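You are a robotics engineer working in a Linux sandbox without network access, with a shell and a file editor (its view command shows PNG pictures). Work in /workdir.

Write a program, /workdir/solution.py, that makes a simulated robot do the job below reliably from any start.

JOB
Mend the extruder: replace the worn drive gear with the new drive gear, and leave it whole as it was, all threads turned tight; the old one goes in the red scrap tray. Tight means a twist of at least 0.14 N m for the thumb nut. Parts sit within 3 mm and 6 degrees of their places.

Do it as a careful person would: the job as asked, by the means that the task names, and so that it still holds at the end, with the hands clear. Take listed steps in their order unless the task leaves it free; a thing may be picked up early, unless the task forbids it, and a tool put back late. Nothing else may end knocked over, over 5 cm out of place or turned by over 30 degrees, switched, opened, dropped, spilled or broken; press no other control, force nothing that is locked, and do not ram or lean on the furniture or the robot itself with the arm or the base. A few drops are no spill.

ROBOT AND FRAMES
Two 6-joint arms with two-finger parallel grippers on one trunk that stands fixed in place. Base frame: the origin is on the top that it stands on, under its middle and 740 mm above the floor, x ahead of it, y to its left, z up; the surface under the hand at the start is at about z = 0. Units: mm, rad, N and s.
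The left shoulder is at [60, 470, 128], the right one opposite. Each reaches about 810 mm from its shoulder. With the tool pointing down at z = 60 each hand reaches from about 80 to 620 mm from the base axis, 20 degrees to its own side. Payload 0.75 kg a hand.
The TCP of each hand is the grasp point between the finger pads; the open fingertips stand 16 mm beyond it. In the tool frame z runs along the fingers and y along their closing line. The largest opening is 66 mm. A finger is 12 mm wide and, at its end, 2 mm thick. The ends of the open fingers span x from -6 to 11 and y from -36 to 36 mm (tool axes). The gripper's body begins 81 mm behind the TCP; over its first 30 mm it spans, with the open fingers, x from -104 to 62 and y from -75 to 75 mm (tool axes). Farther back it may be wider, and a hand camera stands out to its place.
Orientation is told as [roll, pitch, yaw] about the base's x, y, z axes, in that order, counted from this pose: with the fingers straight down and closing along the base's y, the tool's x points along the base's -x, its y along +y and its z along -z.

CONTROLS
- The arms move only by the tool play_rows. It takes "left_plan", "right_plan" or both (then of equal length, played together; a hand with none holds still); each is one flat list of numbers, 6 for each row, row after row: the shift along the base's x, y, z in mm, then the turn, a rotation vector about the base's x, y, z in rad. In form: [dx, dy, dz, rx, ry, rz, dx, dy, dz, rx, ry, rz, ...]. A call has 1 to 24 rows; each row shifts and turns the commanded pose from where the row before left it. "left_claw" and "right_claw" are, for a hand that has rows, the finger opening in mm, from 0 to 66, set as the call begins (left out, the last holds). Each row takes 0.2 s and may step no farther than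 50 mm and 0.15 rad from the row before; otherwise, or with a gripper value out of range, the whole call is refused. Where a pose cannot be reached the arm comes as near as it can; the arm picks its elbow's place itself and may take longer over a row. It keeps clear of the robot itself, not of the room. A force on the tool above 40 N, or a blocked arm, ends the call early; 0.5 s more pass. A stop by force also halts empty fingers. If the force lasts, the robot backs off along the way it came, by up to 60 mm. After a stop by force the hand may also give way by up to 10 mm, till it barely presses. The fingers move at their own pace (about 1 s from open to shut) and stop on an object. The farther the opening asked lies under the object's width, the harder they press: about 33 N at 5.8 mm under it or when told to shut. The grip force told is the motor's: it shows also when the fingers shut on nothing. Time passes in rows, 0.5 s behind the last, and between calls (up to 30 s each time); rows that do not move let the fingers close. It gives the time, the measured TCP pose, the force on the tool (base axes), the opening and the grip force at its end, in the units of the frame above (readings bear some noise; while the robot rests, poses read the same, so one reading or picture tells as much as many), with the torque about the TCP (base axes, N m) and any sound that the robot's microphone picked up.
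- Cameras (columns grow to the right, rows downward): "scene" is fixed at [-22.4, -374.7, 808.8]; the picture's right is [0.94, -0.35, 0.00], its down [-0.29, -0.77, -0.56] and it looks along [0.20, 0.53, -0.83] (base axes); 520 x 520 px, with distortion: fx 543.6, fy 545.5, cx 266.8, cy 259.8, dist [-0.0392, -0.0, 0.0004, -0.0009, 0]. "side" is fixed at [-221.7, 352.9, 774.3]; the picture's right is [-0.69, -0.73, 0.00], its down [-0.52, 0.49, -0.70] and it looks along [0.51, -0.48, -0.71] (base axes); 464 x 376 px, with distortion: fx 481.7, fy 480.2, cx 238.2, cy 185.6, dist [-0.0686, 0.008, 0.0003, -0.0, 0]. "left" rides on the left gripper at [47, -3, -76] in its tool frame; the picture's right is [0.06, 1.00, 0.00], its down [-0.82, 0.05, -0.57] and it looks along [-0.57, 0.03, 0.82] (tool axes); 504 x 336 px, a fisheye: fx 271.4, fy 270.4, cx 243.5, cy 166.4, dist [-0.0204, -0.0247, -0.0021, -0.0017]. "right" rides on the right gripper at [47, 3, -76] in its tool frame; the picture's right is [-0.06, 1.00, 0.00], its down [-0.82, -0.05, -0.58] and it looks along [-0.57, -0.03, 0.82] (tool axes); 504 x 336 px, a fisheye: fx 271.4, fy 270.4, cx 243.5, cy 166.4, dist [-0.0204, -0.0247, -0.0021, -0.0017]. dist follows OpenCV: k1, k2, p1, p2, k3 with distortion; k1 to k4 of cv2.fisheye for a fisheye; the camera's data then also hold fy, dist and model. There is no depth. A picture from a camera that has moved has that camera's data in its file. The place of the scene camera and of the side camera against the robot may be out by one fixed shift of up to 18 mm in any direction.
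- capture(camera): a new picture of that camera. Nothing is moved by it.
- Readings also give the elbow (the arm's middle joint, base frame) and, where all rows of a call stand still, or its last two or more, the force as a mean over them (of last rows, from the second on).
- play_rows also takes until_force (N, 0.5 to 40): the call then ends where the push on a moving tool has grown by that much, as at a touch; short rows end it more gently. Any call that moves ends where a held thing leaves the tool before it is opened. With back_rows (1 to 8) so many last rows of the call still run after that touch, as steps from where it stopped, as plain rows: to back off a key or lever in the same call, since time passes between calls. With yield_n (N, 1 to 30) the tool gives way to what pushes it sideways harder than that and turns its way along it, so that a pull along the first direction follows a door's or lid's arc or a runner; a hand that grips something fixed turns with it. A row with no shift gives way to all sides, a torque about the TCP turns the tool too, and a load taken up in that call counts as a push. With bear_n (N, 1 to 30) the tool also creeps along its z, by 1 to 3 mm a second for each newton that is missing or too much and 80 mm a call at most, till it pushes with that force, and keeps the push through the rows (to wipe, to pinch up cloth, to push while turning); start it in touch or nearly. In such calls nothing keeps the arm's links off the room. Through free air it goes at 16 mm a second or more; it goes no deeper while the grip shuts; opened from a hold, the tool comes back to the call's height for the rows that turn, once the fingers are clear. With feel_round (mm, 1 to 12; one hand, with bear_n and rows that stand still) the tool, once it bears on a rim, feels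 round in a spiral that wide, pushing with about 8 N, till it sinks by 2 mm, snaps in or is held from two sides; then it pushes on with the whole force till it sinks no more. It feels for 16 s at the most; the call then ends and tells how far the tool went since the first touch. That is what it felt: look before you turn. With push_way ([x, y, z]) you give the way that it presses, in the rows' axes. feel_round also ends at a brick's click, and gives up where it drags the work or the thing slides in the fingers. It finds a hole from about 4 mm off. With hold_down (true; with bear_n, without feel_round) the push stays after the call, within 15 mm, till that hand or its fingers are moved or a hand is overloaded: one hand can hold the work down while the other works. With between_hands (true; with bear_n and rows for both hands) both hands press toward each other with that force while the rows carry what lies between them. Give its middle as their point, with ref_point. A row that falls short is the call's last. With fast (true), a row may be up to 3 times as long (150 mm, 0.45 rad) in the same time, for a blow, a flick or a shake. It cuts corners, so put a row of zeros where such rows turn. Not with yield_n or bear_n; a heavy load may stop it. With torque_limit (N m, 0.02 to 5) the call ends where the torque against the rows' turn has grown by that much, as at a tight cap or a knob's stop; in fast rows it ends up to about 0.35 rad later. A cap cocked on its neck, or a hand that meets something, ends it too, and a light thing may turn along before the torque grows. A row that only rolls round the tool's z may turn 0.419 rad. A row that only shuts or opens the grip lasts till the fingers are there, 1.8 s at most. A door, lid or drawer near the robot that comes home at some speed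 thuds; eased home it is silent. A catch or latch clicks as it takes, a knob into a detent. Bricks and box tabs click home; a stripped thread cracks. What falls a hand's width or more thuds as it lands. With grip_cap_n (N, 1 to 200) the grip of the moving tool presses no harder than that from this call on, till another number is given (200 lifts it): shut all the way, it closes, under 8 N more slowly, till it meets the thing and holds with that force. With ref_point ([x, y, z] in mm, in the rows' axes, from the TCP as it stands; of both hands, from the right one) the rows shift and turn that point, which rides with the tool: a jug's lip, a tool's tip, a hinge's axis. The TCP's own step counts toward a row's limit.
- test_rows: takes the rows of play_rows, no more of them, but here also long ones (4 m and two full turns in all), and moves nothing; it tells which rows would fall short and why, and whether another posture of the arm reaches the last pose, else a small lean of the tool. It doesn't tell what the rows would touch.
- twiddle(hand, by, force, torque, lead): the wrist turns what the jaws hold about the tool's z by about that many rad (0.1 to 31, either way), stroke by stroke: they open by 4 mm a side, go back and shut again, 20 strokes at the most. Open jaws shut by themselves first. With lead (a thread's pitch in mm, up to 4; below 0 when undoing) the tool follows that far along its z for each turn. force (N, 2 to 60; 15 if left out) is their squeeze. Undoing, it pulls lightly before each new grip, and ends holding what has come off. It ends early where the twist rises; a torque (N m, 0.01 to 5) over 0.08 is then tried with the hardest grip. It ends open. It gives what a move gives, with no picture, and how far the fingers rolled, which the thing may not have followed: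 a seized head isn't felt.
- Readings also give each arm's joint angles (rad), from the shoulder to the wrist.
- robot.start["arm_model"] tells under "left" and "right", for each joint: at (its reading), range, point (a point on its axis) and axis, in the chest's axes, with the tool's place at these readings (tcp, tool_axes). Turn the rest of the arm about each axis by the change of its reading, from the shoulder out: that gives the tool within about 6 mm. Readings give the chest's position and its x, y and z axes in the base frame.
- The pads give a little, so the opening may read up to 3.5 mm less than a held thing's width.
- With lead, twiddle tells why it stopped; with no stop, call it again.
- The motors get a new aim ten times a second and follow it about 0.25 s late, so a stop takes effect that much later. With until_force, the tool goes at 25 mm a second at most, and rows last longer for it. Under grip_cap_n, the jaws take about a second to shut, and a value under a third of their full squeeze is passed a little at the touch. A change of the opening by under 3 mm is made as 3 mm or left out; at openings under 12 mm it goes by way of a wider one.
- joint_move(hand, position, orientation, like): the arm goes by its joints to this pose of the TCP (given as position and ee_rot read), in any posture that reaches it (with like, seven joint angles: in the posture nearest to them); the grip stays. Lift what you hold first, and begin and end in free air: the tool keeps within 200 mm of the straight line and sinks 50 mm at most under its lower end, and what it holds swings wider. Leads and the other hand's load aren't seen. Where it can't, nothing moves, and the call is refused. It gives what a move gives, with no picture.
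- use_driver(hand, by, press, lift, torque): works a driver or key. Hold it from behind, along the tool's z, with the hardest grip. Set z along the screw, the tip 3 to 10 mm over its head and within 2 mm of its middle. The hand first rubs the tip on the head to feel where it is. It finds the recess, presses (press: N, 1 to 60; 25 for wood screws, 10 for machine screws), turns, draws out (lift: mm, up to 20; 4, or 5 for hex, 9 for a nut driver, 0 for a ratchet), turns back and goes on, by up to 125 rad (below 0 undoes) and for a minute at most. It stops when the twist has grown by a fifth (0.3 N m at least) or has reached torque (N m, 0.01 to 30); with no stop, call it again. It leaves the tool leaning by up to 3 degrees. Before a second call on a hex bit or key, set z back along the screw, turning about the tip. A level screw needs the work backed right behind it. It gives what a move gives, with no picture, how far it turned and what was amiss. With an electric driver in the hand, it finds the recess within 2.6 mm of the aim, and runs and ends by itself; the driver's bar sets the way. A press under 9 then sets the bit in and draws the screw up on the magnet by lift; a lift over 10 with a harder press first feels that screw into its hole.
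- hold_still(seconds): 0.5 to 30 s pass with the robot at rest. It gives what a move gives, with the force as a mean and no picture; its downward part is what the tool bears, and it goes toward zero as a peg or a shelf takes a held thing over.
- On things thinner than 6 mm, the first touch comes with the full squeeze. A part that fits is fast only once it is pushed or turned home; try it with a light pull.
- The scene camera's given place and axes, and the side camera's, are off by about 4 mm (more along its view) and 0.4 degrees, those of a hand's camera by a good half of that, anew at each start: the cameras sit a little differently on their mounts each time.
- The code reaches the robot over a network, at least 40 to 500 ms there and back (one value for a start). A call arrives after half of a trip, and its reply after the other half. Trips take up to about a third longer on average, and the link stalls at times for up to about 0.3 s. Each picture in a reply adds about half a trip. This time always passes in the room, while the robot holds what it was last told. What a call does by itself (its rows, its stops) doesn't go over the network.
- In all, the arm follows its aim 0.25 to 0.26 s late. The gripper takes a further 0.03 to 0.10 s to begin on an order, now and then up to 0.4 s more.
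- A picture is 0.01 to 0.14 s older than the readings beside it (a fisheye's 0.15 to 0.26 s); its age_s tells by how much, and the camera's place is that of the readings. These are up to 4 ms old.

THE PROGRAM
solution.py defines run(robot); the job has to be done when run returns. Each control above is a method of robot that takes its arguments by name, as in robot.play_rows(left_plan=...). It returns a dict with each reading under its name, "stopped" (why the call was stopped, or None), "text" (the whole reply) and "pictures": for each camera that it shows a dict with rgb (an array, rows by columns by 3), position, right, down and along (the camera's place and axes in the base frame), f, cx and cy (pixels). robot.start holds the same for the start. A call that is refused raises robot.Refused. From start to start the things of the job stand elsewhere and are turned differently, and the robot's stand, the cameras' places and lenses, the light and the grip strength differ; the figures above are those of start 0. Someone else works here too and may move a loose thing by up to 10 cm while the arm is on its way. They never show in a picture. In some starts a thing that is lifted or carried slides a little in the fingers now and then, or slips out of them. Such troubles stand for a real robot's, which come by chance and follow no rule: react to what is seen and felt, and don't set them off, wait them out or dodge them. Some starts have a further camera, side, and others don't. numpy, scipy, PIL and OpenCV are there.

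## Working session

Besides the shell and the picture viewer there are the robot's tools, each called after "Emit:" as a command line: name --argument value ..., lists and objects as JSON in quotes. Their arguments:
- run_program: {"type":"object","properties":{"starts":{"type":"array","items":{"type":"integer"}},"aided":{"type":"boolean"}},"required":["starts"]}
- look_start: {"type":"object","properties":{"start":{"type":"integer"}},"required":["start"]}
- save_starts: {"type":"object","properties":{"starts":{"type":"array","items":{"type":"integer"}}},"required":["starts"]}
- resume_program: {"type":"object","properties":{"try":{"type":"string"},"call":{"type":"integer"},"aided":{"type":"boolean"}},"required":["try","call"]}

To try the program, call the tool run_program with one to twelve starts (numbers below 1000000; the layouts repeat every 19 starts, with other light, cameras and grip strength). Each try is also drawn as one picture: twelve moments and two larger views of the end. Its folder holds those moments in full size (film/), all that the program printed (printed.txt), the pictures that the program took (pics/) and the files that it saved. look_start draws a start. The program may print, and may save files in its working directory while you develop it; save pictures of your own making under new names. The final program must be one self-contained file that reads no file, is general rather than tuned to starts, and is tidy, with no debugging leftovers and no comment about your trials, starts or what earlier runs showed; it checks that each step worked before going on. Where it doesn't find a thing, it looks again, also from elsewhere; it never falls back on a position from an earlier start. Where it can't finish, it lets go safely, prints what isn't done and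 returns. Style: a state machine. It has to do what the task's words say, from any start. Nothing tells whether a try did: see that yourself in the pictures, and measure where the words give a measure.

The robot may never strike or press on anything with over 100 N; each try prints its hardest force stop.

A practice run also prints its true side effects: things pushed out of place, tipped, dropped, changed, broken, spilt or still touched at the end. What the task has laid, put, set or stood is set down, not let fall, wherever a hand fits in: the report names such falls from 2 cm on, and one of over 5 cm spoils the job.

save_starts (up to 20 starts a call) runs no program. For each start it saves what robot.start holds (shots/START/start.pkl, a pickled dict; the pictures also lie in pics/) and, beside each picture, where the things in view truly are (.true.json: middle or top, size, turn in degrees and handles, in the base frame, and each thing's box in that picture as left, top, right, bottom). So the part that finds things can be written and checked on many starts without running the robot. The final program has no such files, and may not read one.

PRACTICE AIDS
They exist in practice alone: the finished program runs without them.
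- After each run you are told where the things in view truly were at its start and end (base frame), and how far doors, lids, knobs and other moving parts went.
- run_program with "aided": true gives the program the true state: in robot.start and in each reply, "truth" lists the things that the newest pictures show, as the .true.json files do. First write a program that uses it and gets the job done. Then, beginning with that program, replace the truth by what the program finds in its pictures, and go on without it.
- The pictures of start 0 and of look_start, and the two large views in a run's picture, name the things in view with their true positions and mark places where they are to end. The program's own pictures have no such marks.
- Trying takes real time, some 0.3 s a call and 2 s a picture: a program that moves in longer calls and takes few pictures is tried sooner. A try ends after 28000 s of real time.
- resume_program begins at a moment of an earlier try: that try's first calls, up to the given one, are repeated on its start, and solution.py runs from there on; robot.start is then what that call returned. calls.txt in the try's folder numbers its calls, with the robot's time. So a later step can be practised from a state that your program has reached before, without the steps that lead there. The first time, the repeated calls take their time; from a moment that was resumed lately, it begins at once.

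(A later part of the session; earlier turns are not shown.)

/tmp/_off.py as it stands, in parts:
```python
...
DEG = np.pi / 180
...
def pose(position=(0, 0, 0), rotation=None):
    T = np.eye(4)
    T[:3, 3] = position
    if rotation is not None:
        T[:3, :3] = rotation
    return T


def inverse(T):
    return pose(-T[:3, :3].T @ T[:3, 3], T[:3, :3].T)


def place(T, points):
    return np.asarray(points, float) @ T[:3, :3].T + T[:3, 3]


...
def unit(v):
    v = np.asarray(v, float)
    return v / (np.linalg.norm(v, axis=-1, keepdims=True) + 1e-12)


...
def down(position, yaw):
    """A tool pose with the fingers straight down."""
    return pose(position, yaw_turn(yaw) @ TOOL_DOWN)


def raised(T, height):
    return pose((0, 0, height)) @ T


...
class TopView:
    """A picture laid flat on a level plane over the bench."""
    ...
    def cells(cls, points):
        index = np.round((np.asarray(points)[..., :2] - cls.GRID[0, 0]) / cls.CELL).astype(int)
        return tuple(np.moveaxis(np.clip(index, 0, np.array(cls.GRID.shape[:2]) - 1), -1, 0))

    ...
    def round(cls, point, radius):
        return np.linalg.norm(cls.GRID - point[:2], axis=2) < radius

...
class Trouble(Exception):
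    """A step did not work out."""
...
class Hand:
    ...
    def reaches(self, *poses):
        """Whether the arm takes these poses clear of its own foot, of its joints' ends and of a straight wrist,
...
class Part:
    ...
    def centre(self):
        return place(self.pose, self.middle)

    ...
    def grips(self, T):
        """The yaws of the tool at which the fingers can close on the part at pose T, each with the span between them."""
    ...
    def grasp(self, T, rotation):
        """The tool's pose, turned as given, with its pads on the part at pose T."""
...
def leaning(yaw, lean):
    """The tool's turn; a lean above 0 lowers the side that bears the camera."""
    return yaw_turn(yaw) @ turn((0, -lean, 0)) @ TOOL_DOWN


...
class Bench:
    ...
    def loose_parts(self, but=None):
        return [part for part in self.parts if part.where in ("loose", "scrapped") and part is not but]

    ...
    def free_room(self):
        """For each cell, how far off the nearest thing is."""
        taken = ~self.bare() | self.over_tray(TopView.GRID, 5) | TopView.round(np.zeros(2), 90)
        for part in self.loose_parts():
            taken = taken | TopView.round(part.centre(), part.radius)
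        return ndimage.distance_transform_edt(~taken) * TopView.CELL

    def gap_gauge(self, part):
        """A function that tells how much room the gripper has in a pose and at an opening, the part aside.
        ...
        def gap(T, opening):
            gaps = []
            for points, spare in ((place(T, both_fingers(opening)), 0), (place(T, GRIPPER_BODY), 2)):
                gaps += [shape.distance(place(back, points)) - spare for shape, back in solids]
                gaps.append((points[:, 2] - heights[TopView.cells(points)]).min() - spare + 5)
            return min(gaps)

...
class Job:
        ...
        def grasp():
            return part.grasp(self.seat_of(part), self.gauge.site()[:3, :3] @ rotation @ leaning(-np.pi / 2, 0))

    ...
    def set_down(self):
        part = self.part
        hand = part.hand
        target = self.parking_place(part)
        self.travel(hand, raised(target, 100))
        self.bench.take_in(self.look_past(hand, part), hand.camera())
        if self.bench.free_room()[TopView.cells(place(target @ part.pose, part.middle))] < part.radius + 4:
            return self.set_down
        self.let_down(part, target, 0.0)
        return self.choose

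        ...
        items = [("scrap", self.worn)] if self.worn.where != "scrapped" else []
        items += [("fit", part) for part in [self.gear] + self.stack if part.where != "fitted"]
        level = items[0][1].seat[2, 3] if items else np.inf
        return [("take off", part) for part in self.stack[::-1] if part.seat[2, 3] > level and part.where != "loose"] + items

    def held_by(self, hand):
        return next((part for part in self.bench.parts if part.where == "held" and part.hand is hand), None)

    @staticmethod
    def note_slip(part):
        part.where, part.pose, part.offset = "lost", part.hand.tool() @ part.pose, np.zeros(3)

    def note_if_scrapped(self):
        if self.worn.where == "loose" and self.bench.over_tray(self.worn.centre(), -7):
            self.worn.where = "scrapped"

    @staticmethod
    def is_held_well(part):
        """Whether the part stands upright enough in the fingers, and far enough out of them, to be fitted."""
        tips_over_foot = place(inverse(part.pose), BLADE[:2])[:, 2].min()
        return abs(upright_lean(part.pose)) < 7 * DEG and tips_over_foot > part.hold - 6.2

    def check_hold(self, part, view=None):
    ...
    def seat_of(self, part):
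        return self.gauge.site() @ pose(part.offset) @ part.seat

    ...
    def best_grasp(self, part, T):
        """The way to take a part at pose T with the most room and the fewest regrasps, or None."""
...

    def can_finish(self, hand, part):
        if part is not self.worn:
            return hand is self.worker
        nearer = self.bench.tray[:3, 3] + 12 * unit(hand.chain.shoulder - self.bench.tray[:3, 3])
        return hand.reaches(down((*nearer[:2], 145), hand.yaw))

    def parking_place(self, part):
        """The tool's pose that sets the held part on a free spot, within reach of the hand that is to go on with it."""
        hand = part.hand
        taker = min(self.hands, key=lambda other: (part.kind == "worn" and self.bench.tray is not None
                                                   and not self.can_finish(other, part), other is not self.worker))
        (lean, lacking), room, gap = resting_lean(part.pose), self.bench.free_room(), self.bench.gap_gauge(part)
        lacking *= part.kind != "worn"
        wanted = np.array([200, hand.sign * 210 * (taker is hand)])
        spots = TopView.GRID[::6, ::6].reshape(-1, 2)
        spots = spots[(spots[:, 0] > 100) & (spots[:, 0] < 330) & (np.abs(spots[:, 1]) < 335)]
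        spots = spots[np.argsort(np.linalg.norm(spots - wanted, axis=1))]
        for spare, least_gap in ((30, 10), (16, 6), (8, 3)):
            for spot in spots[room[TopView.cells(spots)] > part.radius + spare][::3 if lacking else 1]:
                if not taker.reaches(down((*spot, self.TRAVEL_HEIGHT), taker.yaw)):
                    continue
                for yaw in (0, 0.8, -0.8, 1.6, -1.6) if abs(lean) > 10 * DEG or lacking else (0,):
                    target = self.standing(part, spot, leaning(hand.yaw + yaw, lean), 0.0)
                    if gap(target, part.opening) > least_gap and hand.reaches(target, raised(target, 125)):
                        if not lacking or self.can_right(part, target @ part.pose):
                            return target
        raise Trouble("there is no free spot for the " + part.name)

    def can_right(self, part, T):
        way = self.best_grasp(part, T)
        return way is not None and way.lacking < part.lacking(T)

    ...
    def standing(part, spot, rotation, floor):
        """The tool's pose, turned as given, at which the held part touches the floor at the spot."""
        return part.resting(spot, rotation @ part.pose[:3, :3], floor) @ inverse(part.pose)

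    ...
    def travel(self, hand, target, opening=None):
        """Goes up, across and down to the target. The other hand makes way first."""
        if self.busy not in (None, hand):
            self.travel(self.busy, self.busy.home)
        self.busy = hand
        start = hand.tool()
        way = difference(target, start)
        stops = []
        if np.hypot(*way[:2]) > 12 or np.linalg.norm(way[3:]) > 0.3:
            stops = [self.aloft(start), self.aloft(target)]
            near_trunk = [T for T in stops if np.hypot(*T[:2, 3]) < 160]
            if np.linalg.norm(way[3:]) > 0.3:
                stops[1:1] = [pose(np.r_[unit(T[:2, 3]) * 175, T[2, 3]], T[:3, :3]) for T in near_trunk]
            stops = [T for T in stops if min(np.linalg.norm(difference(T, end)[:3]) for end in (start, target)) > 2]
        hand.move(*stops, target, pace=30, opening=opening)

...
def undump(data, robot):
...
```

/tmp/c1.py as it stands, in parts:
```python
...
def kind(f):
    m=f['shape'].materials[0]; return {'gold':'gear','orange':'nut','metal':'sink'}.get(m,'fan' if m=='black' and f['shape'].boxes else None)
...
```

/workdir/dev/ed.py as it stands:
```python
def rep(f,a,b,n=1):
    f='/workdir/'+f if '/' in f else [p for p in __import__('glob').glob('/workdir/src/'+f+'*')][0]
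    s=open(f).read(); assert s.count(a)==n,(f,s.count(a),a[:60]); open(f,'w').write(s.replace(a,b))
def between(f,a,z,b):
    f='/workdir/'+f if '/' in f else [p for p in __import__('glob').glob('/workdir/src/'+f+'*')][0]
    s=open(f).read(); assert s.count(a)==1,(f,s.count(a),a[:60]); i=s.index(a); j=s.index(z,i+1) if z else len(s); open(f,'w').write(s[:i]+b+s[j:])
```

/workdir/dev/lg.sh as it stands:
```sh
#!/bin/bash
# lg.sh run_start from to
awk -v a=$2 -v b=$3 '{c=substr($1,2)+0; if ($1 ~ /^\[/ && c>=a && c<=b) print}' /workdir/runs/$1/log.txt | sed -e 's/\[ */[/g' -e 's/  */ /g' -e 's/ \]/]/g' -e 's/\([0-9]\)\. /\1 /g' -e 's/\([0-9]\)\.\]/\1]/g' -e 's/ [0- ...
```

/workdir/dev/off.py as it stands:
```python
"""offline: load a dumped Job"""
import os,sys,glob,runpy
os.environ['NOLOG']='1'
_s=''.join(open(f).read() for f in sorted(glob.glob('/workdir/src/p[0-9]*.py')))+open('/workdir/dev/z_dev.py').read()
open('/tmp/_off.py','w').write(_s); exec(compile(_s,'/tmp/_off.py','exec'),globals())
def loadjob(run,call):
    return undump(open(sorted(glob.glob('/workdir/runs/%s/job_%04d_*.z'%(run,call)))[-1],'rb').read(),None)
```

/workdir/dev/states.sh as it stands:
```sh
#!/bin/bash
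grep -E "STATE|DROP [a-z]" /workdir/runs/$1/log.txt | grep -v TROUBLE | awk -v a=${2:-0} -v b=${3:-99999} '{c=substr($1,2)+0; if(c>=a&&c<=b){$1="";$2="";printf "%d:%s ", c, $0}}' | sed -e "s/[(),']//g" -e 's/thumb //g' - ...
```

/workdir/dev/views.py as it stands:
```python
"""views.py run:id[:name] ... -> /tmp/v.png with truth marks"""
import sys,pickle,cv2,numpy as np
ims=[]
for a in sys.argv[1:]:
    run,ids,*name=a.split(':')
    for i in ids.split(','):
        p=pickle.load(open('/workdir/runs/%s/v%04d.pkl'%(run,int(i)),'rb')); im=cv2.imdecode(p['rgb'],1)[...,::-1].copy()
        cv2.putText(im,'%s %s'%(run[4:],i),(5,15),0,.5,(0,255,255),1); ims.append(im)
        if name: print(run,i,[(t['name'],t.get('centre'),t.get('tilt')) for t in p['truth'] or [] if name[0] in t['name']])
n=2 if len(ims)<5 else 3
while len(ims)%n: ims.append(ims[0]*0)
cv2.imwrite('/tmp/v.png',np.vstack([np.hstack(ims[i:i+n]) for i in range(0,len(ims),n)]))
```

```bash
cd /workdir; export OMP_NUM_THREADS=1; cat > /tmp/e.py <<'EOF'
import sys; sys.path.insert(0,'/workdir/dev')
from ed import *
between('p50','        spots = TopView.GRID[::6, ::6]','    def can_right','''        spots = TopView.GRID[::6, ::6].reshape(-1, 2)
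        spots = spots[(spots[:, 0] > 50) & (spots[:, 0] < 330) & (np.abs(spots[:, 1]) < 335)]
        spots = spots[np.argsort(np.linalg.norm((spots - wanted) * (1.5, 1), axis=1))]
        for spare, least_gap in ((26, 10), (16, 6), (8, 3), (4, 2)):
            for spot in spots[room[TopView.cells(spots)] > part.radius + spare][::3 if lacking else 1]:
                if spare > 4 and not taker.reaches(down((*spot, self.TRAVEL_HEIGHT), taker.yaw)):
                    continue
                for yaw in (0, 0.8, -0.8, 1.6, -1.6) if abs(lean) > 10 * DEG or lacking or spare < 10 else (0,):
                    target = self.standing(part, spot, leaning(hand.yaw + yaw, lean), 0.0)
                    if gap(target, part.opening) > least_gap and hand.reaches(target, raised(target, 125)):
                        if not lacking or spare == 4 or self.can_right(part, target @ part.pose):
                            return target
        raise Trouble("there is no free spot for the " + part.name)

''')
rep('p50','< part.radius + 4:\n            return self.set_down','< part.radius + 2:\n            return self.set_down')
rep('p50','''            near_trunk = [T for T in stops if np.hypot(*T[:2, 3]) < 160]
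            if np.linalg.norm(way[3:]) > 0.3:
                stops[1:1] = [pose(np.r_[unit(T[:2, 3]) * 175, T[2, 3]], T[:3, :3]) for T in near_trunk]
''','''            if np.linalg.norm(way[3:]) > 0.3:
                stops[1:1] = [self.off_trunk(hand, T) for T in stops if np.hypot(*T[:2, 3]) < 160]
''')
rep('p50','''    def can_finish(''','''    @staticmethod
    def off_trunk(hand, T):
        """A pose near T that is far enough from the trunk for the gripper to turn in it."""
        poses = [pose(np.r_[175 * unit(T[:2, 3] + (0, hand.sign * aside)), T[2, 3]], T[:3, :3]) for aside in (0, 40, 80)]
        return next((option for option in poses if hand.reaches(option)), T)

    def can_finish(''')
EOF
python3 /tmp/e.py; cat > dev/t_park.py <<'EOF'
import sys; sys.path.insert(0,'/workdir/dev')
from off import *
import time
seen=set()
for d in sorted(glob.glob('runs/0[12]*'),reverse=True):
    fs=sorted(glob.glob(d+'/job_*_unscrew.z')); s=int(d.split('start')[1])%19
    if not fs or s in seen: continue
    try: j=undump(open(fs[0],'rb').read(),None)
    except Exception as e: continue
    if j.bench.tray is None or j.stack[-1].where!='fitted': continue
    seen.add(s); h=j.worker; out=[]; t0=time.time()
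    for p in j.stack[::-1]:
        T=j.seat_of(p); tool=p.grasp(T,leaning(h.yaw,0)); p.where,p.hand,p.pose='held',h,inverse(tool)@T
        try: t=j.parking_place(p)
        except Trouble: out.append(p.kind+' NONE'); continue
        r=j.bench.free_room()[TopView.cells(place(t@p.pose,p.middle))]-p.radius
        p.where,p.pose='loose',t@p.pose; out.append('%s(%d,%d|%d)'%(p.kind[:2],*p.centre()[:2],r))
    costs=[]
    for p in [j.gear]+j.stack:
        if p.where!='loose': costs.append('-'); continue
        g=j.best_grasp(p,p.pose); costs.append('None' if g is None else '%d%s'%(g.cost,'' if g.hand is h else '*')); p.where='fitted'
    print(s,h.side[0],j.gauge.state[:2].round(),*out,costs,'%.0fs'%(time.time()-t0))
print(sorted(seen))
EOF
python3 dev/t_park.py | sed "s/'//g"
```

```text
Still running in the background as job /tmp/bash_jobs.1000/2a3ab3a45e5b (pid 8265).
```

```bash
cat /tmp/bash_jobs.1000/2a3ab3a45e5b/stdout /tmp/bash_jobs.1000/2a3ab3a45e5b/stderr
```

```text
18 l [152.  77.] nu(208,224|27) nu(232,176|33) fa(220,296|27) sp(88,224|32) sp(88,272|36) si(244,-40|16) [2, 0, 0, 0, 0, 0, 0] 46s
13 r [157. -21.] nu(208,-184|29) nu(220,-232|28) fa(244,-316|26) sp(280,-256|28) sp(316,-268|26) si(256,44|30) [2, 0, 0, 0, 0, 0, 0] 36s
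12 r [204. -20.] nu(196,-208|44) nu(196,-256|27) fa(268,-208|26) sp(232,-280|27) sp(160,-280|27) si(280,-328|26) [0, 0, 0, 0, 0, 0, 0] 34s
9 r [253. -68.] nu(220,-244|26) nu(208,-292|28) fa(136,-100|32) sp(256,-220|27) sp(256,-268|27) si(328,-328|28) [2, 0, 0, 0, 0, 0, 0] 36s
8 l [157.  31.] nu(208,224|28) nu(220,176|28) fa(208,296|26) sp(256,212|33) sp(148,260|28) si(76,236|26) [19, 0, 0, 0, 0, 0, 0] 42s
7 l [258.  82.] nu(196,224|29) nu(196,272|27) fa(136,176|31) sp(160,248|27) sp(220,308|27) si(88,260|26) [3, 0, 0, 0, 0, 0, 0] 33s
6 l [198.  27.] nu(196,260|31) nu(244,236|26) fa(124,224|27) sp(232,284|27) sp(268,200|27) si(304,140|29) [1, 0, 0, 0, 0, 0, 0] 33s
4 l [201.  79.] nu(136,224|27) nu(220,308|28) fa(292,272|35) sp(148,272|29) sp(112,260|26) si(88,164|31) [0, 0, 0, 0, 0, 0, 0] 34s
16 r [256. -22.] nu(184,-256|27) nu(232,-280|31) fa(112,-220|29) sp(148,-148|28) sp(148,-280|27) si(136,-76|26) [11*, 0, 0, 0, 0, 0, 0] 35s
11 r [255. -20.] nu(196,-208|116) nu(196,-256|27) fa(172,-136|30) sp(232,-232|27) sp(232,-184|27) si(124,-220|26) [0, 0, 0, 0, 0, 0, 0] 33s
5 l [205.  27.] nu(196,260|29) nu(244,248|28) fa(124,212|28) sp(220,296|27) sp(268,212|27) si(292,308|31) [0, 0, 0, 0, 0, 0, 0] 33s
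3 l [153.  78.] nu(220,212|33) nu(220,260|27) fa(268,152|31) sp(256,236|27) sp(220,308|32) si(64,224|30) [0, 0, 0, 0, 0, 0, 0] 36s
2 r [257. -23.] nu(196,-208|107) nu(196,-256|27) fa(184,-136|27) sp(232,-232|27) sp(232,-184|27) si(124,-220|27) [1, 0, 0, 0, 0, 0, 0] 34s
14 l [261.  80.] nu(196,224|33) nu(196,272|27) fa(124,224|26) sp(220,308|27) sp(256,320|26) si(136,68|26) [0, 0, 0, 0, 0, 0, 0] 38s
10 l [253.  80.] nu(184,224|33) nu(184,272|27) fa(136,164|31) sp(148,248|27) sp(220,308|34) si(136,68|26) [79, 0, 0, 0, 0, 0, 0] 31s
17 l [259.  79.] nu(196,224|27) nu(196,272|27) fa(148,164|31) sp(160,248|27) sp(220,308|27) si(88,248|32) [0, 0, 0, 0, 0, 0, 0] 23s
15 l [255.  30.] nu(196,212|27) nu(196,260|27) fa(136,164|31) sp(160,236|27) sp(244,260|32) si(244,332|32) [0, 0, 0, 0, 0, 0, 0] 27s
0 r [155. -20.] nu(196,-208|57) nu(196,-256|27) fa(268,-220|27) sp(172,-172|27) sp(160,-232|27) si(244,-316|28) [7, 0, 0, 0, 0, 0, 0] 29s
[0, 2, 3, 4, 5, 6, 7, 8, 9, 10, 11, 12, 13, 14, 15, 16, 17, 18]
```

```bash
cd /workdir; export OMP_NUM_THREADS=1; dev/states.sh 027_start25 560 900; W=135 dev/lg.sh 027_start25 622 680 | grep -v "fit [0-9]* frame" | head -90
```

```text
576:set_down new gear held 579:DROP new gear [208.04 50.77 141.92] 579:recover new gear held 582:search new gear lost 586:pick_up new gear loose 605:set_down new gear held 622:pick_up new gear loose 640:fit new gear held 641:recover new gear held 644:search new gear lost 650:pick_up new gear loose 673:set_down new gear held 689:pick_up new gear loose 711:set_down new gear held 728:pick_up new gear loose 748:fit new gear held 777:check_seat new gear askew 779:pick_up heat sink loose 798:fit heat sink held 833:check_seat heat sink askew 835:pick_up spacer loose 838:pick_up spacer loose 838:recover spacer lost 842:search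 spacer lost 851:pick_up spacer loose 861:search spacer lost 881:pick_up spacer loose 888:search spacer lost 
622 move l lift [148.4 273.5 52.1] miss [0.5 -3.6 4.1 -0.9 -0.2 0.2] F [-0.3 -0.5 -1.8] op 30.1
622 STATE pick_up ('new gear', 'loose')
623 move l travel [149.1 281.6 123.5] miss [1.1 -0.9 0.6 0 0.4 0.2] F [0.2 -1.2 0.8] op 30.1
625 fit 90 gear ag 0.95 n 153 moved [0.9 0.6 1.1 0.2 0.1 -0]
626 move l pick_up [150.3 280.8 63] miss [-0.3 -0.5 0.7 0.2 -0.1 -0] F [0.3 -0.4 1.6] op 30.1
628 fit 91 gear ag 0.93 n 153 moved [0.5 0.6 0.2 0.5 -0 -0]
629 move l pick_up [151 280.5 35.3] miss [-0.2 -0.3 -0.3 -0.1 -0.1 -0] F [0.9 -0.1 0.7] op 30.1
631 fit 92 gear ag 0.94 n 153 moved [-0 0.2 -0.8 0.5 -0 -0]
631 side new gear True [(True, 35.19, False), (True, 36.01, False)]
632 move l feel [150.9 280.7 31.4] miss [-0.3 0.2 0 -0.1 -0 -0.1] F [1.2 0.6 1.3] op 30.1
633 move l feel [150.9 280.7 27.7] miss [-0.3 0.1 -0.1 -0.1 0 -0.1] F [0.4 -0.7 1.3] op 30.1
634 move l feel [150.9 280.7 24.1] miss [-0.5 0.3 -0.1 -0.1 0 -0.1] F [0.7 -1.1 1.7] op 30.1
634 TRUE new drive gear [153.0, 287.0, 9.0] 0 thought [150.2 283.1 8.9] 0
635 grip 0 -> 15.0 32.7 F [0.1 -1.2 6.8]
636 move l feel [151.5 280.8 31.6] miss [0.7 -1.6 1.9 -0.4 -0.2 0.1] F [0.9 0.7 -2.2] op 15.0
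637 move l feel [151.5 280.8 39.9] miss [1.1 -1.3 1.9 -0.1 -0.3 -0.1] F [-0.9 0.2 -1.5] op 15.0
638 move l feel [151.5 280.8 48.3] miss [0.3 -1.2 2 -0.3 -0.1 -0.1] F [0.4 0.1 -2.8] op 15.0
640 fit 93 gear ag 0.93 n 89 moved [0.1 0.2 -0.3 0.4 0 0]
640 hold new gear [2.6 0.1 14] lean 0.2
640 STATE fit ('new gear', 'held')
641 STOPPED stopped in row 21 (left hand): the held thing left the tool; the commanded pose is now the measured one
641 TROUBLE fit Trouble the left arm was stopped: stopped in row 21 (left hand): the held thing left the tool; the commanded pose is no
641 STATE recover ('new gear', 'held')
643 grip 22.5 -> 23.0 0.0 F [-0.2 -0.4 0.2]
644 STATE search ('new gear', 'lost')
645 move l travel [199.4 46.8 138] miss [0.2 0.4 -0.6 0.1 0 -0] F [0.4 -3.3 0.4] op 65.9
647 fit 95 gear ag 0.08 n 127 moved [0 0.4 -0.5 0 -0 -0]
647 fit 96 gear ag 0.09 n 154 moved [0 -0.1 0.1 -0 -0 -0]
647 fit 97 gear ag 0.11 n 154 moved [0.1 0.4 -0.5 0 -0 -0]
647 fit 98 gear ag 0.08 n 154 moved [-0 0.4 -0.6 0 0 0]
647 fit 99 gear ag 0.10 n 154 moved [-0.1 -0.5 0.7 -0 0 0]
647 fit 100 gear ag 0.09 n 154 moved [0.1 -0.2 0.2 0 -0 -0]
647 spot new gear (True,) view 647 None 0.00
647 spot new gear (False,) view 647 None 0.00
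648 move l travel [185.1 40.7 138] miss [-0.8 0.3 -0 -0.1 -0 0.2] F [-0.9 3.8 -0.7] op 65.9
650 fit 102 gear ag 0.08 n 123 moved [0 -0.4 0.5 -0 -0 -0]
650 fit 103 gear ag 0.06 n 149 moved [-0 0.2 -0.2 -0 0 0]
650 fit 104 gear ag 0.06 n 149 moved [-0 0.1 -0.1 0 0 0]
650 fit 105 gear ag 0.04 n 150 moved [-0 0.2 -0.2 0 0 0]
650 fit 106 gear ag 0.06 n 153 moved [-0 0.2 -0.2 -0 -0 -0]
650 fit 107 gear ag 0.07 n 154 moved [-0.1 -0.4 0.4 -0 -0 -0]
650 spot new gear (True,) view 650 None 0.00
650 spot new gear (False,) view 650 (array([194.6, 124.4, 7.8]), array([0.81, -0.58, 0])) 0.95
650 STATE pick_up ('new gear', 'loose')
651 move l travel [178.7 135.7 117.6] miss [-0.8 -0.4 -1.2 0.3 -0.3 -0.2] F [0.2 -0.8 0.9] op 30.7
653 fit 108 gear ag 0.86 n 156 moved [-1.3 0.3 0.7 -0.3 0.2 -0.2]
654 move l pick_up [189.6 126.4 58.9] miss [1.5 0.2 -0.6 -0 -0.1 0.2] F [1 -0.4 1.6] op 30.7
656 fit 109 gear ag 0.93 n 155 moved [0.8 -0.1 1 -0.1 1.6 -1.4]
657 move l pick_up [195.7 123.1 30.8] miss [-0.4 -0.3 0.8 -0.1 0.2 -0.2] F [-0.5 0.1 1.2] op 30.7
659 fit 110 gear ag 0.91 n 155 moved [0.1 0.1 0.2 -0 0 -0]
659 side new gear True []
660 move l settle [196.5 122.7 27.8] miss [0 -1.1 0.7 -0.3 -0.1 -0.4] F [-0.7 2.4 1] op 30.7
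661 move l settle [196.5 122.7 27.8] miss [-0.2 2.4 -1.7 0.6 0.2 0.4] F [1.4 -1.5 -1] op 30.7
662 move l settle [196.5 122.7 27.8] miss [0.3 -0.8 0.8 -0.1 -0 -0] F [-0.8 -0.8 1.5] op 30.7
663 move l feel [197.4 122.1 23.1] miss [0.2 0.6 -0.6 -0.1 -0.2 -0.2] F [-1 0.6 0.6] op 30.7
664 move l feel [198.2 121.6 19] miss [-0 0.1 -3 0.1 0.2 -0.4] F [-2.4 1.1 12] op 31.0
665 move l settle [198.2 121.6 19] miss [0.2 0.1 -3 0.1 0.2 0.2] F [-1.2 2 8.9] op 31.0
666 move l settle [198.2 121.6 19] miss [0.1 0.1 -3 0.2 0.1 0.1] F [-1.5 4.2 14.5] op 31.0
667 move l settle [198.2 121.6 19] miss [0.1 0.3 -2.9 0.1 0 -0] F [-3.4 8.7 17.5] op 31.4
667 TRUE new drive gear [200.0, 127.0, 7.0] 90 thought [195.7 123.2 6.7] 90
668 grip 0 -> 14.1 33.0 F [0.1 5.7 12.1]
669 move l feel [203.3 122.6 29.9] miss [0.1 -0.2 5 -0.1 -0.1 -0.1] F [-0.2 0.2 -1.6] op 14.1
670 move l feel [203.3 122.6 38.2] miss [-0 0.1 5.5 -0.1 -0.1 -0.3] F [-0.8 0 -2.6] op 14.1
671 move l feel [203.3 122.6 46.5] miss [0.1 -0.1 6 -0.1 -0.1 -0.3] F [-0.7 -0.1 -1.6] op 14.1
673 fit 111 gear ag 0.12 n 122 moved [0 -0.2 -0.1 -0 0 -0]
673 fit 112 gear ag 0.97 n 107 moved [-0.2 4.7 2.6 8.3 0.4 0.3]
673 hold new gear [4.7 0.1 12.3] lean 111.7
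673 STATE set_down ('new gear', 'held')
676 move l travel [196.1 308.2 121.1] miss [-2.8 1.1 4.7 -0.3 -0 -0.4] F [-1 0 0.5] op 14.1
678 fit 113 gear ag 1.00 n 108 moved [0 -0.1 0 0.1 -0 0]
678 hold new gear [4.7 0.1 12.3] lean 111.8
679 move l let_down [196.1 308.2 35.1] miss [-1.6 -0.7 1.6 -0.3 -0.1 -0.3] F [0.2 -0.1 1.7] op 14.1
```

```bash
cd /workdir; export OMP_NUM_THREADS=1; dev/states.sh 027_start25 830 2100; grep TROUBLE runs/027_start25/log.txt | awk '{c=substr($1,2)+0; if(c>830)print}' | cut -c1-130 | head -20; W=135 dev/lg.sh 027_start25 833 890 | grep -E "spot|STATE|TROUBLE|TRUE|spacer ag" | head -60
```

```text
833:check_seat heat sink askew 835:pick_up spacer loose 838:pick_up spacer loose 838:recover spacer lost 842:search spacer lost 851:pick_up spacer loose 861:search spacer lost 881:pick_up spacer loose 888:search spacer lost 942:pick_up spacer loose 961:set_down spacer held 975:pick_up spacer loose 979:pick_up spacer loose 998:fit spacer held 1026:check_seat spacer askew 1028:pick_up spacer loose 1031:pick_up spacer loose 1034:pick_up spacer loose 1034:recover spacer lost 1038:search spacer lost 1047:pick_up spacer loose 1054:search spacer lost 1074:pick_up spacer loose 1081:search spacer lost 1177:recover spacer lost 1180:search spacer lost 1201:pick_up spacer loose 1205:pick_up spacer loose 1205:recover spacer lost 1209:search spacer lost 1218:pick_up spacer loose 1225:search spacer lost 1235:pick_up spacer loose 1239:search spacer lost 1336:recover spacer lost 1339:search spacer lost 1343:pick_up spacer loose 1347:pick_up spacer loose 1347:recover spacer lost 1351:search spacer lost 1357:pick_up spacer loose 1362:search spacer lost 1383:pick_up spacer loose 1389:search spacer lost 1485:recover spacer lost 1488:search spacer lost 1492:pick_up spacer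 loose 1496:pick_up spacer loose 1496:recover spacer lost 1500:search spacer lost 1509:pick_up spacer loose 1514:search spacer lost 1525:pick_up spacer loose 1532:search spacer lost 1628:recover spacer lost 1631:search spacer lost 1635:pick_up spacer loose 1640:pick_up spacer loose 1640:recover spacer lost 1644:search spacer lost 1654:pick_up spacer loose 1659:search spacer lost 1670:pick_up spacer loose 1677:search spacer lost 1773:recover spacer lost 1776:search spacer lost 1780:pick_up spacer loose 1784:pick_up spacer loose 1784:recover spacer lost 1788:search spacer lost 1797:pick_up spacer loose 1802:search spacer lost 1813:pick_up spacer loose 1820:search spacer lost 1916:recover spacer lost 1919:search spacer lost 1923:pick_up spacer loose 1927:pick_up spacer loose 1930:pick_up spacer loose 1930:recover spacer lost 1934:search spacer lost 1943:pick_up spacer loose 1948:search spacer lost 1969:pick_up spacer loose 1976:search spacer lost 1999:pick_up spacer loose 2002:recover spacer loose 2006:pick_up spacer loose 2008:recover spacer loose 2012:pick_up spacer loose 2013:recover spacer loose 2017:pick_up spacer loose 2017:recover spacer lost 2020:search spacer lost 
[838 1312] TROUBLE pick_up Trouble there is no way to grasp the spacer
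[1034 1727] TROUBLE pick_up Trouble there is no way to grasp the spacer
[1177 2042] TROUBLE search Trouble the spacer is not to be seen
[1205 2102] TROUBLE pick_up Trouble there is no way to grasp the spacer
[1336 2395] TROUBLE search Trouble the spacer is not to be seen
[1347 2422] TROUBLE pick_up Trouble there is no way to grasp the spacer
[1485 2719] TROUBLE search Trouble the spacer is not to be seen
[1496 2744] TROUBLE pick_up Trouble there is no way to grasp the spacer
[1628 3030] TROUBLE search Trouble the spacer is not to be seen
[1640 3064] TROUBLE pick_up Trouble there is no way to grasp the spacer
[1773 3354] TROUBLE search Trouble the spacer is not to be seen
[1784 3380] TROUBLE pick_up Trouble there is no way to grasp the spacer
[1916 3657] TROUBLE search Trouble the spacer is not to be seen
[1930 3695] TROUBLE pick_up Trouble there is no way to grasp the spacer
[2002 3879] TROUBLE pick_up Trouble the right arm did not get where it was sent
[2008 3897] TROUBLE pick_up Trouble the right arm was stopped: stopped in row 20 (right hand): the force on the tool passed its li
[2013 3905] TROUBLE pick_up Trouble the right arm did not get where it was sent
[2017 3911] TROUBLE pick_up Trouble there is no way to grasp the spacer
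[2116 4103] TROUBLE search Trouble the spacer is not to be seen
[2139 4160] TROUBLE pick_up Trouble there is no way to grasp the spacer
833 STATE check_seat ('heat sink', 'askew')
835 STATE pick_up ('spacer', 'loose')
838 fit 152 spacer ag 0.63 n 115 moved [1 -0.8 -0.5 -0.1 2 -1.8]
838 spot spacer (np.False_,) view 838 (array([248.9, 236.8, 6.8]), array([0.42, 0.91, 0])) 1.00
838 STATE pick_up ('spacer', 'loose')
838 TROUBLE pick_up Trouble there is no way to grasp the spacer
838 STATE recover ('spacer', 'lost')
842 STATE search ('spacer', 'lost')
845 spot spacer () view 845 (array([200.1, 144.2, 5.9]), array([0.91, -0.42, 0])) 0.54
848 spot spacer () view 848 (array([192.9, 145.1, 5.8]), array([0.93, 0.37, 0])) 0.47
851 spot spacer () view 851 (array([202 , 207.4, 6]), array([1 , 0.01, 0])) 0.70
851 STATE pick_up ('spacer', 'loose')
855 fit 153 spacer ag 0.55 n 114 moved [0.3 2.1 0.1 0.1 0 0.3]
855 spot spacer (np.False_,) view 855 (array([199.6, 206.9, 6.2]), array([1., 0., 0])) 0.56
858 fit 154 spacer ag 0.46 n 114 moved [0.2 -0.3 -0.3 -0.1 0 0.5]
858 spot spacer (np.False_,) view 858 (array([200.6, 144.5, 6.2]), array([1., 0., 0])) 0.47
861 fit 155 spacer ag 0.39 n 114 moved [0.5 -0.8 0.1 0 0 0.1]
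861 spot spacer (np.False_,) view 861 (array([201.1, 144.4, 6.1]), array([1 , -0.01, 0])) 0.43
861 STATE search ('spacer', 'lost')
865 spot spacer () view 865 (array([201.7, 146.7, 5.9]), array([-0.03, -1 , 0])) 0.52
868 spot spacer () view 868 (array([201.3, 145.2, 5.9]), array([0.94, -0.34, 0])) 0.52
871 spot spacer () view 871 (array([200.3, 145.2, 6.1]), array([1 , -0.02, 0])) 0.62
874 spot spacer () view 874 (array([202.6, 144.6, 5.9]), array([1., -0., 0])) 0.60
878 spot spacer () view 878 (array([142.1, -222.9, 6.2]), array([0.64, -0.77, 0])) 0.36
881 spot spacer () view 881 (array([201.6, 145.5, 6.1]), array([1 , 0.05, 0])) 0.77
881 STATE pick_up ('spacer', 'loose')
885 fit 156 spacer ag 0.57 n 115 moved [1.5 2.7 0.1 -0 0.1 2.4]
885 spot spacer (np.False_,) view 885 (array([200.3, 143.4, 6.4]), array([0.01, -1 , 0])) 0.56
888 fit 157 spacer ag 0.41 n 114 moved [0.2 -0.8 -0 0 -0 -0.4]
888 spot spacer (np.False_,) view 888 (array([198.6, 143.4, 6.1]), array([0.03, -1 , 0])) 0.38
888 STATE search ('spacer', 'lost')
```

```bash
cd /workdir; export OMP_NUM_THREADS=1; cat > /tmp/q.py <<'EOF'
import sys; sys.path.insert(0,'/workdir/dev')
from off import *
for c in (838,1034):
    j=loadjob('027_start25',c); print([(p.name,p.centre().round().tolist(),p.pose[:3,2].round(1).tolist()) for p in j.bench.loose_parts()], j.part.centre())
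    gap=j.bench.gap_gauge(j.part); T=j.part.pose
    for yaw,span in j.part.grips(T):
        print(round(np.degrees(yaw)),span,[round(float(min(gap(j.part.grasp(T,leaning(yaw,l*DEG))@pose((0,0,-b)),span+7) for b in (0,50,100))),1) for l in (0,-13,13,-24,24,-38,52)])
EOF
python3 /tmp/q.py; python3 dev/views.py 027_start25:838,1031,1034,881
```

```text
[('worn gear', [180.0, -156.0, 12.0], [-0.0, -0.0, 1.0]), ('spacer', [249.0, 237.0, 7.0], [0.4, 0.9, 0.0]), ('spacer', [269.0, 175.0, 6.0], [0.0, 0.0, 1.0]), ('fan', [112.0, 211.0, 6.0], [-0.0, -0.0, 1.0]), ('thumb nut', [257.0, 224.0, 8.0], [-0.0, -0.0, 1.0]), ('thumb nut', [197.0, 258.0, 8.0], [-0.0, -0.0, 1.0])] [248.86 236.78   6.81]
245 12 [-4.1, -5.3, -4.8, -4.6, -4.4, -4.3, -4.7]
65 12 [-5.3, -5.0, -4.8, -4.6, -4.0, -6.2, -5.1]
155 11 [-4.8, -3.9, -4.3, -3.6, -4.0, -4.7, -152.7]
-25 11 [-4.0, -4.7, -2.2, -37.3, -2.3, -147.6, -3.2]
[('worn gear', [180.0, -156.0, 12.0], [-0.0, -0.0, 1.0]), ('spacer', [249.0, 238.0, 6.0], [-0.5, -0.9, -0.0]), ('fan', [112.0, 211.0, 6.0], [-0.0, -0.0, 1.0]), ('thumb nut', [257.0, 224.0, 8.0], [-0.0, -0.0, 1.0]), ('thumb nut', [197.0, 258.0, 8.0], [-0.0, -0.0, 1.0])] [249.17 238.23   6.18]
60 12 [-5.4, -4.5, -4.6, -5.2, -4.6, -25.2, -5.1]
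-120 12 [-4.8, -5.2, -4.4, -5.2, -5.0, -4.8, -5.4]
-30 11 [-2.9, -3.5, -1.9, -42.2, -1.5, -148.2, -2.0]
-210 11 [-3.8, -3.1, -3.7, -2.5, -3.8, -3.8, -153.3]
```

View /tmp/v.png

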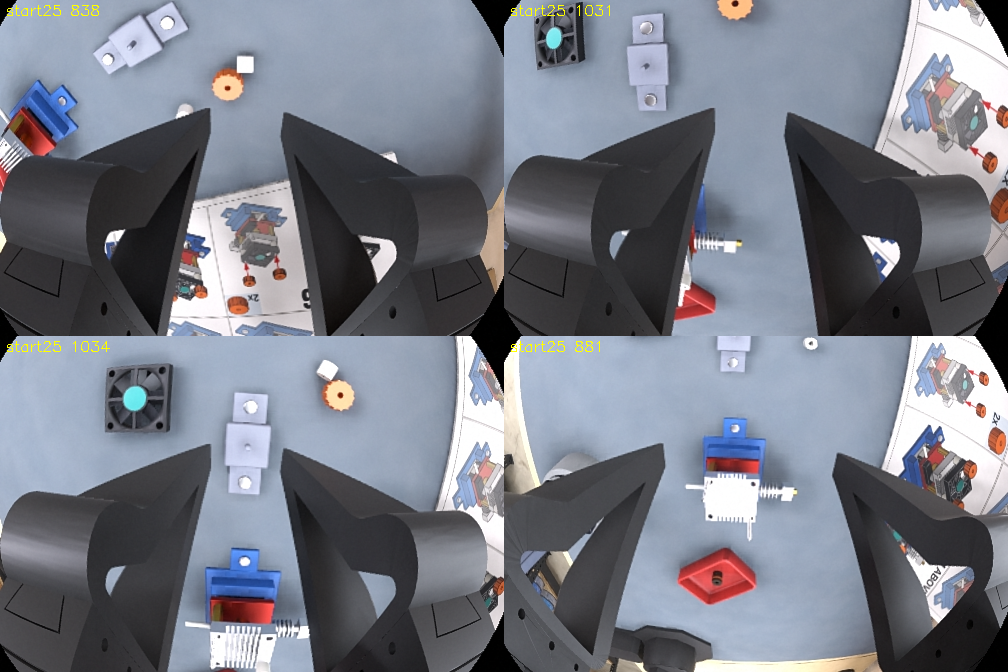

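```bash
cd /workdir; export OMP_NUM_THREADS=1; W=135 dev/lg.sh 027_start25 1976 2003 | grep -E "spot|STATE|TROUBLE|move" | tail -6;  dev/states.sh 027_start23 560 1300; grep TROUBLE runs/027_start23/log.txt | cut -c1-130 | head -20; W=135 dev/lg.sh 027_start23 600 670 | grep -E "spot|STATE|TROUBLE|TRUE|side" | head -40
```

```text
1997 move l travel [210 230 200] miss [-1.5 0.4 -0 -0.1 -0 -0.1] F [1.3 -2.4 0.9] op 65.6
1999 spot spacer () view 1999 (array([451.4, -154.8, 5.8]), array([0.7 , -0.72, 0])) 0.65
1999 STATE pick_up ('spacer', 'loose')
2000 move l travel [230 330 230] miss [-0.5 -1.3 -0.5 0.1 -0.2 0.1] F [1.5 -1.1 0.1] op 65.6
2002 TROUBLE pick_up Trouble the right arm did not get where it was sent
2002 STATE recover ('spacer', 'loose')
573:pick_up new gear loose 593:set_down new gear held 609:pick_up new gear loose 619:recover new gear loose 624:pick_up new gear loose 634:recover new gear loose 639:pick_up new gear loose 649:recover new gear loose 654:pick_up new gear loose 673:set_down new gear held 690:pick_up new gear loose 712:set_down new gear held 731:pick_up new gear loose 750:fit new gear held 780:check_seat new gear askew 782:pick_up heat sink loose 803:set_down heat sink held 819:pick_up heat sink loose 839:fit heat sink held 874:check_seat heat sink askew 876:pick_up spacer loose 880:pick_up spacer loose 899:set_down spacer held 914:pick_up spacer loose 921:search spacer lost 932:pick_up spacer loose 938:search spacer lost 947:pick_up spacer loose 957:search spacer lost 1016:pick_up spacer loose 1035:set_down spacer held 1050:pick_up spacer loose 1057:pick_up spacer loose 1076:fit spacer held 1107:check_seat spacer askew 1109:pick_up spacer loose 1112:pick_up spacer loose 1117:pick_up spacer loose 1122:pick_up spacer loose 1130:search spacer lost 1138:pick_up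 spacer loose 1142:pick_up spacer loose 1160:recover spacer loose 1165:pick_up spacer loose 1168:pick_up spacer loose 1178:search spacer lost 1200:pick_up spacer loose 1210:search spacer lost 
[247 446] TROUBLE set_down Trouble the left arm was stopped: DROP thumb nut
[351 608] TROUBLE set_down Trouble the left arm was stopped: DROP spacer
[383 661] TROUBLE set_down Trouble the left arm was stopped: DROP heat sink
[448 776] TROUBLE fit Trouble the left arm was stopped: DROP new gear
[502 878] TROUBLE pick_up Trouble the new gear lies the other way up
[531 968] TROUBLE set_down Trouble the left arm was stopped: DROP new gear
[619 1152] TROUBLE pick_up Trouble the new gear lies the other way up
[634 1188] TROUBLE pick_up Trouble the new gear lies the other way up
[649 1222] TROUBLE pick_up Trouble the new gear lies the other way up
[1160 2362] TROUBLE pick_up Trouble the fingers did not close on the spacer
[1306 2700] TROUBLE search Trouble the spacer is not to be seen
[1453 3059] TROUBLE search Trouble the spacer is not to be seen
[1691 3622] TROUBLE search Trouble the spacer is not to be seen
[1868 4059] TROUBLE search Trouble the spacer is not to be seen
609 STATE pick_up ('new gear', 'loose')
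619 side new gear True [(True, 0.14, False), (True, 0.28, False)]
619 TROUBLE pick_up Trouble the new gear lies the other way up
619 STATE recover ('new gear', 'loose')
624 STATE pick_up ('new gear', 'loose')
628 spot new gear (np.False_,) view 628 (array([147.4, 174.8, 9.4]), array([0., 0., 1])) 0.74
631 spot new gear (np.False_,) view 631 (array([147.3, 174.4, 9.4]), array([0., 0., 1])) 0.73
634 spot new gear (np.False_,) view 634 (array([147.3, 174.2, 9.8]), array([0., 0., 1])) 0.73
634 side new gear True [(False, 1.44, False), (False, 0.62, False)]
634 TROUBLE pick_up Trouble the new gear lies the other way up
634 STATE recover ('new gear', 'loose')
639 STATE pick_up ('new gear', 'loose')
649 side new gear True [(True, 0.29, False), (True, 0.52, False)]
649 TROUBLE pick_up Trouble the new gear lies the other way up
649 STATE recover ('new gear', 'loose')
654 STATE pick_up ('new gear', 'loose')
658 spot new gear (np.False_,) view 658 (array([147.5, 174.4, 9.4]), array([0., 0., 1])) 0.74
664 side new gear True [(False, 0.27, False), (False, 1.57, False)]
667 TRUE new drive gear [150.0, 175.0, 9.0] 180 thought [147.3 174.2 10.7] 180
```

```bash
cd /workdir; export OMP_NUM_THREADS=1; grep -h "side new gear True \[(" runs/02*/log.txt | sed -e 's/.*True \[(/(/' -e 's/False/F/g' -e 's/True/T/g' -e 's/, F)//g' -e 's/[(),]//g' -e 's/\]//' | awk '{printf "%s %s %s | ", $1,$2,$4}'; echo;  W=135 dev/lg.sh 027_start23 876 960 | grep -E "spot|STATE|TROUBLE|TRUE|spacer ag" | head -50
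```

```text
T 18.37 23.69 | T 6.17 7.15 | T 28.41 42.94 | T 0.34 0.72 | F 0.58 1.09 | T 0.72 0.52 | F 0.18 1.16 | T 3.04 8.9 | T 16.22 73.93 | T 27.32 12.8 | T 10.5 2.96 | T 24.55 14.3 | T 3.19 9.85 | T 0.52 0.44 | T 6.54 10.68 | T 4.52 9.09 | T 8.49 25.93 | T 0.9 7.18 | T 0.23 0.85 | F 0.55 0.67 | T 23.76 34.33 | T 11.94 42.34 | T 0.53 0.7 | F 0.5 0.29 | T 10.2 37.68 | T 13.36 39.01 | T 27.27 29.07 | T 6.54 3.39 | T 21.57 30.44 | T 25.94 22.79 | T 3.39 8.43 | T 5.18 9.76 | T 44.77 31.21 | T 0.47 0.44 | F 0.33 0.25 | T 0.14 0.28 | F 1.44 0.62 | T 0.29 0.52 | F 0.27 1.57 | T 2.67 5.08 | T 17.36 8.22 | T 8.99 12.27 | T 1.99 2.17 | T 1.02 2.43 | T 35.19 36.01 | T 16.12 52.36 | T 6.47 18.54 | T 20.56 28.21 | T 7.5 28.77 | T 12.37 20.42 | 
876 STATE pick_up ('spacer', 'loose')
880 fit 149 spacer ag 0.64 n 114 moved [1.3 -0.3 0.1 -0 0.5 -0.6]
880 spot spacer (np.False_,) view 880 (array([269 , 155.1, 6.1]), array([0.99, 0.12, 0])) 1.00
880 STATE pick_up ('spacer', 'loose')
884 fit 150 spacer ag 0.85 n 114 moved [-0 0.7 0.8 -0.1 -0.3 0.4]
887 fit 151 spacer ag 0.91 n 114 moved [-0 -0.3 -0.1 0 -0.3 0.4]
890 fit 152 spacer ag 0.85 n 114 moved [0 0.1 0.2 0.1 0.5 -0.7]
893 TRUE spacer [271.0, 157.0, 6.0] 90 thought [270 155.2 5.7] 90
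899 fit 153 spacer ag 0.79 n 74 moved [-0 -0.5 -0.2 -0 0 -0]
899 STATE set_down ('spacer', 'held')
902 fit 154 spacer ag 0.83 n 73 moved [0 0 0 0 0 0]
905 fit 155 spacer ag 0.89 n 73 moved [-0 0 -0 0.1 0 0]
914 STATE pick_up ('spacer', 'loose')
918 fit 156 spacer ag 0.56 n 114 moved [-1.2 0.8 0.5 -0.3 0.3 -0]
918 spot spacer (np.False_,) view 918 (array([199.4, 196.3, 5.5]), array([0.06, -1 , 0])) 0.44
921 fit 157 spacer ag 0.38 n 113 moved [0.2 -0.1 -0.2 -0.1 1.5 -0.1]
921 spot spacer (np.False_,) view 921 (array([217.8, 226.1, 5.9]), array([0.32, -0.95, 0])) 0.47
921 STATE search ('spacer', 'lost')
926 spot spacer () view 926 (array([194.3, 198.1, 6.3]), array([1 , 0.03, 0])) 0.60
929 spot spacer () view 929 (array([204.4, 200.1, 5.7]), array([-0.03, -1 , 0])) 0.57
932 spot spacer () view 932 (array([204.8, 197.5, 6.1]), array([-0.02, -1 , 0])) 0.72
932 STATE pick_up ('spacer', 'loose')
935 fit 158 spacer ag 0.58 n 115 moved [-0.5 -0.5 -0.4 -0 0.7 -0.8]
935 spot spacer (np.False_,) view 935 (array([204.2, 198.1, 6.2]), array([0.04, -1 , 0])) 0.61
938 fit 159 spacer ag 0.38 n 115 moved [0.2 -1.1 -0.9 -0 -0.3 0.3]
938 spot spacer (np.False_,) view 938 (array([197.5, 198 , 5.9]), array([1 , -0.02, 0])) 0.34
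938 STATE search ('spacer', 'lost')
941 spot spacer () view 941 (array([414 , -139.2, 5.8]), array([0.88, 0.47, 0])) 0.39
944 spot spacer () view 944 (array([204.5, 258.9, 5.5]), array([0., 0., 1])) 0.56
947 spot spacer () view 947 (array([204.1, 259.1, 6.2]), array([1 , 0.05, 0])) 0.69
947 STATE pick_up ('spacer', 'loose')
951 fit 160 spacer ag 0.57 n 115 moved [-1.3 2.2 0 -0 0.1 1.8]
951 spot spacer (np.False_,) view 951 (array([201.6, 260.2, 6.1]), array([1 , 0.01, 0])) 0.59
954 fit 161 spacer ag 0.48 n 114 moved [0.3 0.1 -0.7 -0.2 0.1 1.6]
954 spot spacer (np.False_,) view 954 (array([201.7, 259.8, 6.8]), array([1 , -0.01, 0])) 0.49
957 fit 162 spacer ag 0.39 n 115 moved [0.4 -0.9 -0.1 -0 0 0]
957 spot spacer (np.False_,) view 957 (array([202.5, 258 , 6]), array([0.46, 0.89, 0])) 0.34
957 STATE search ('spacer', 'lost')
```

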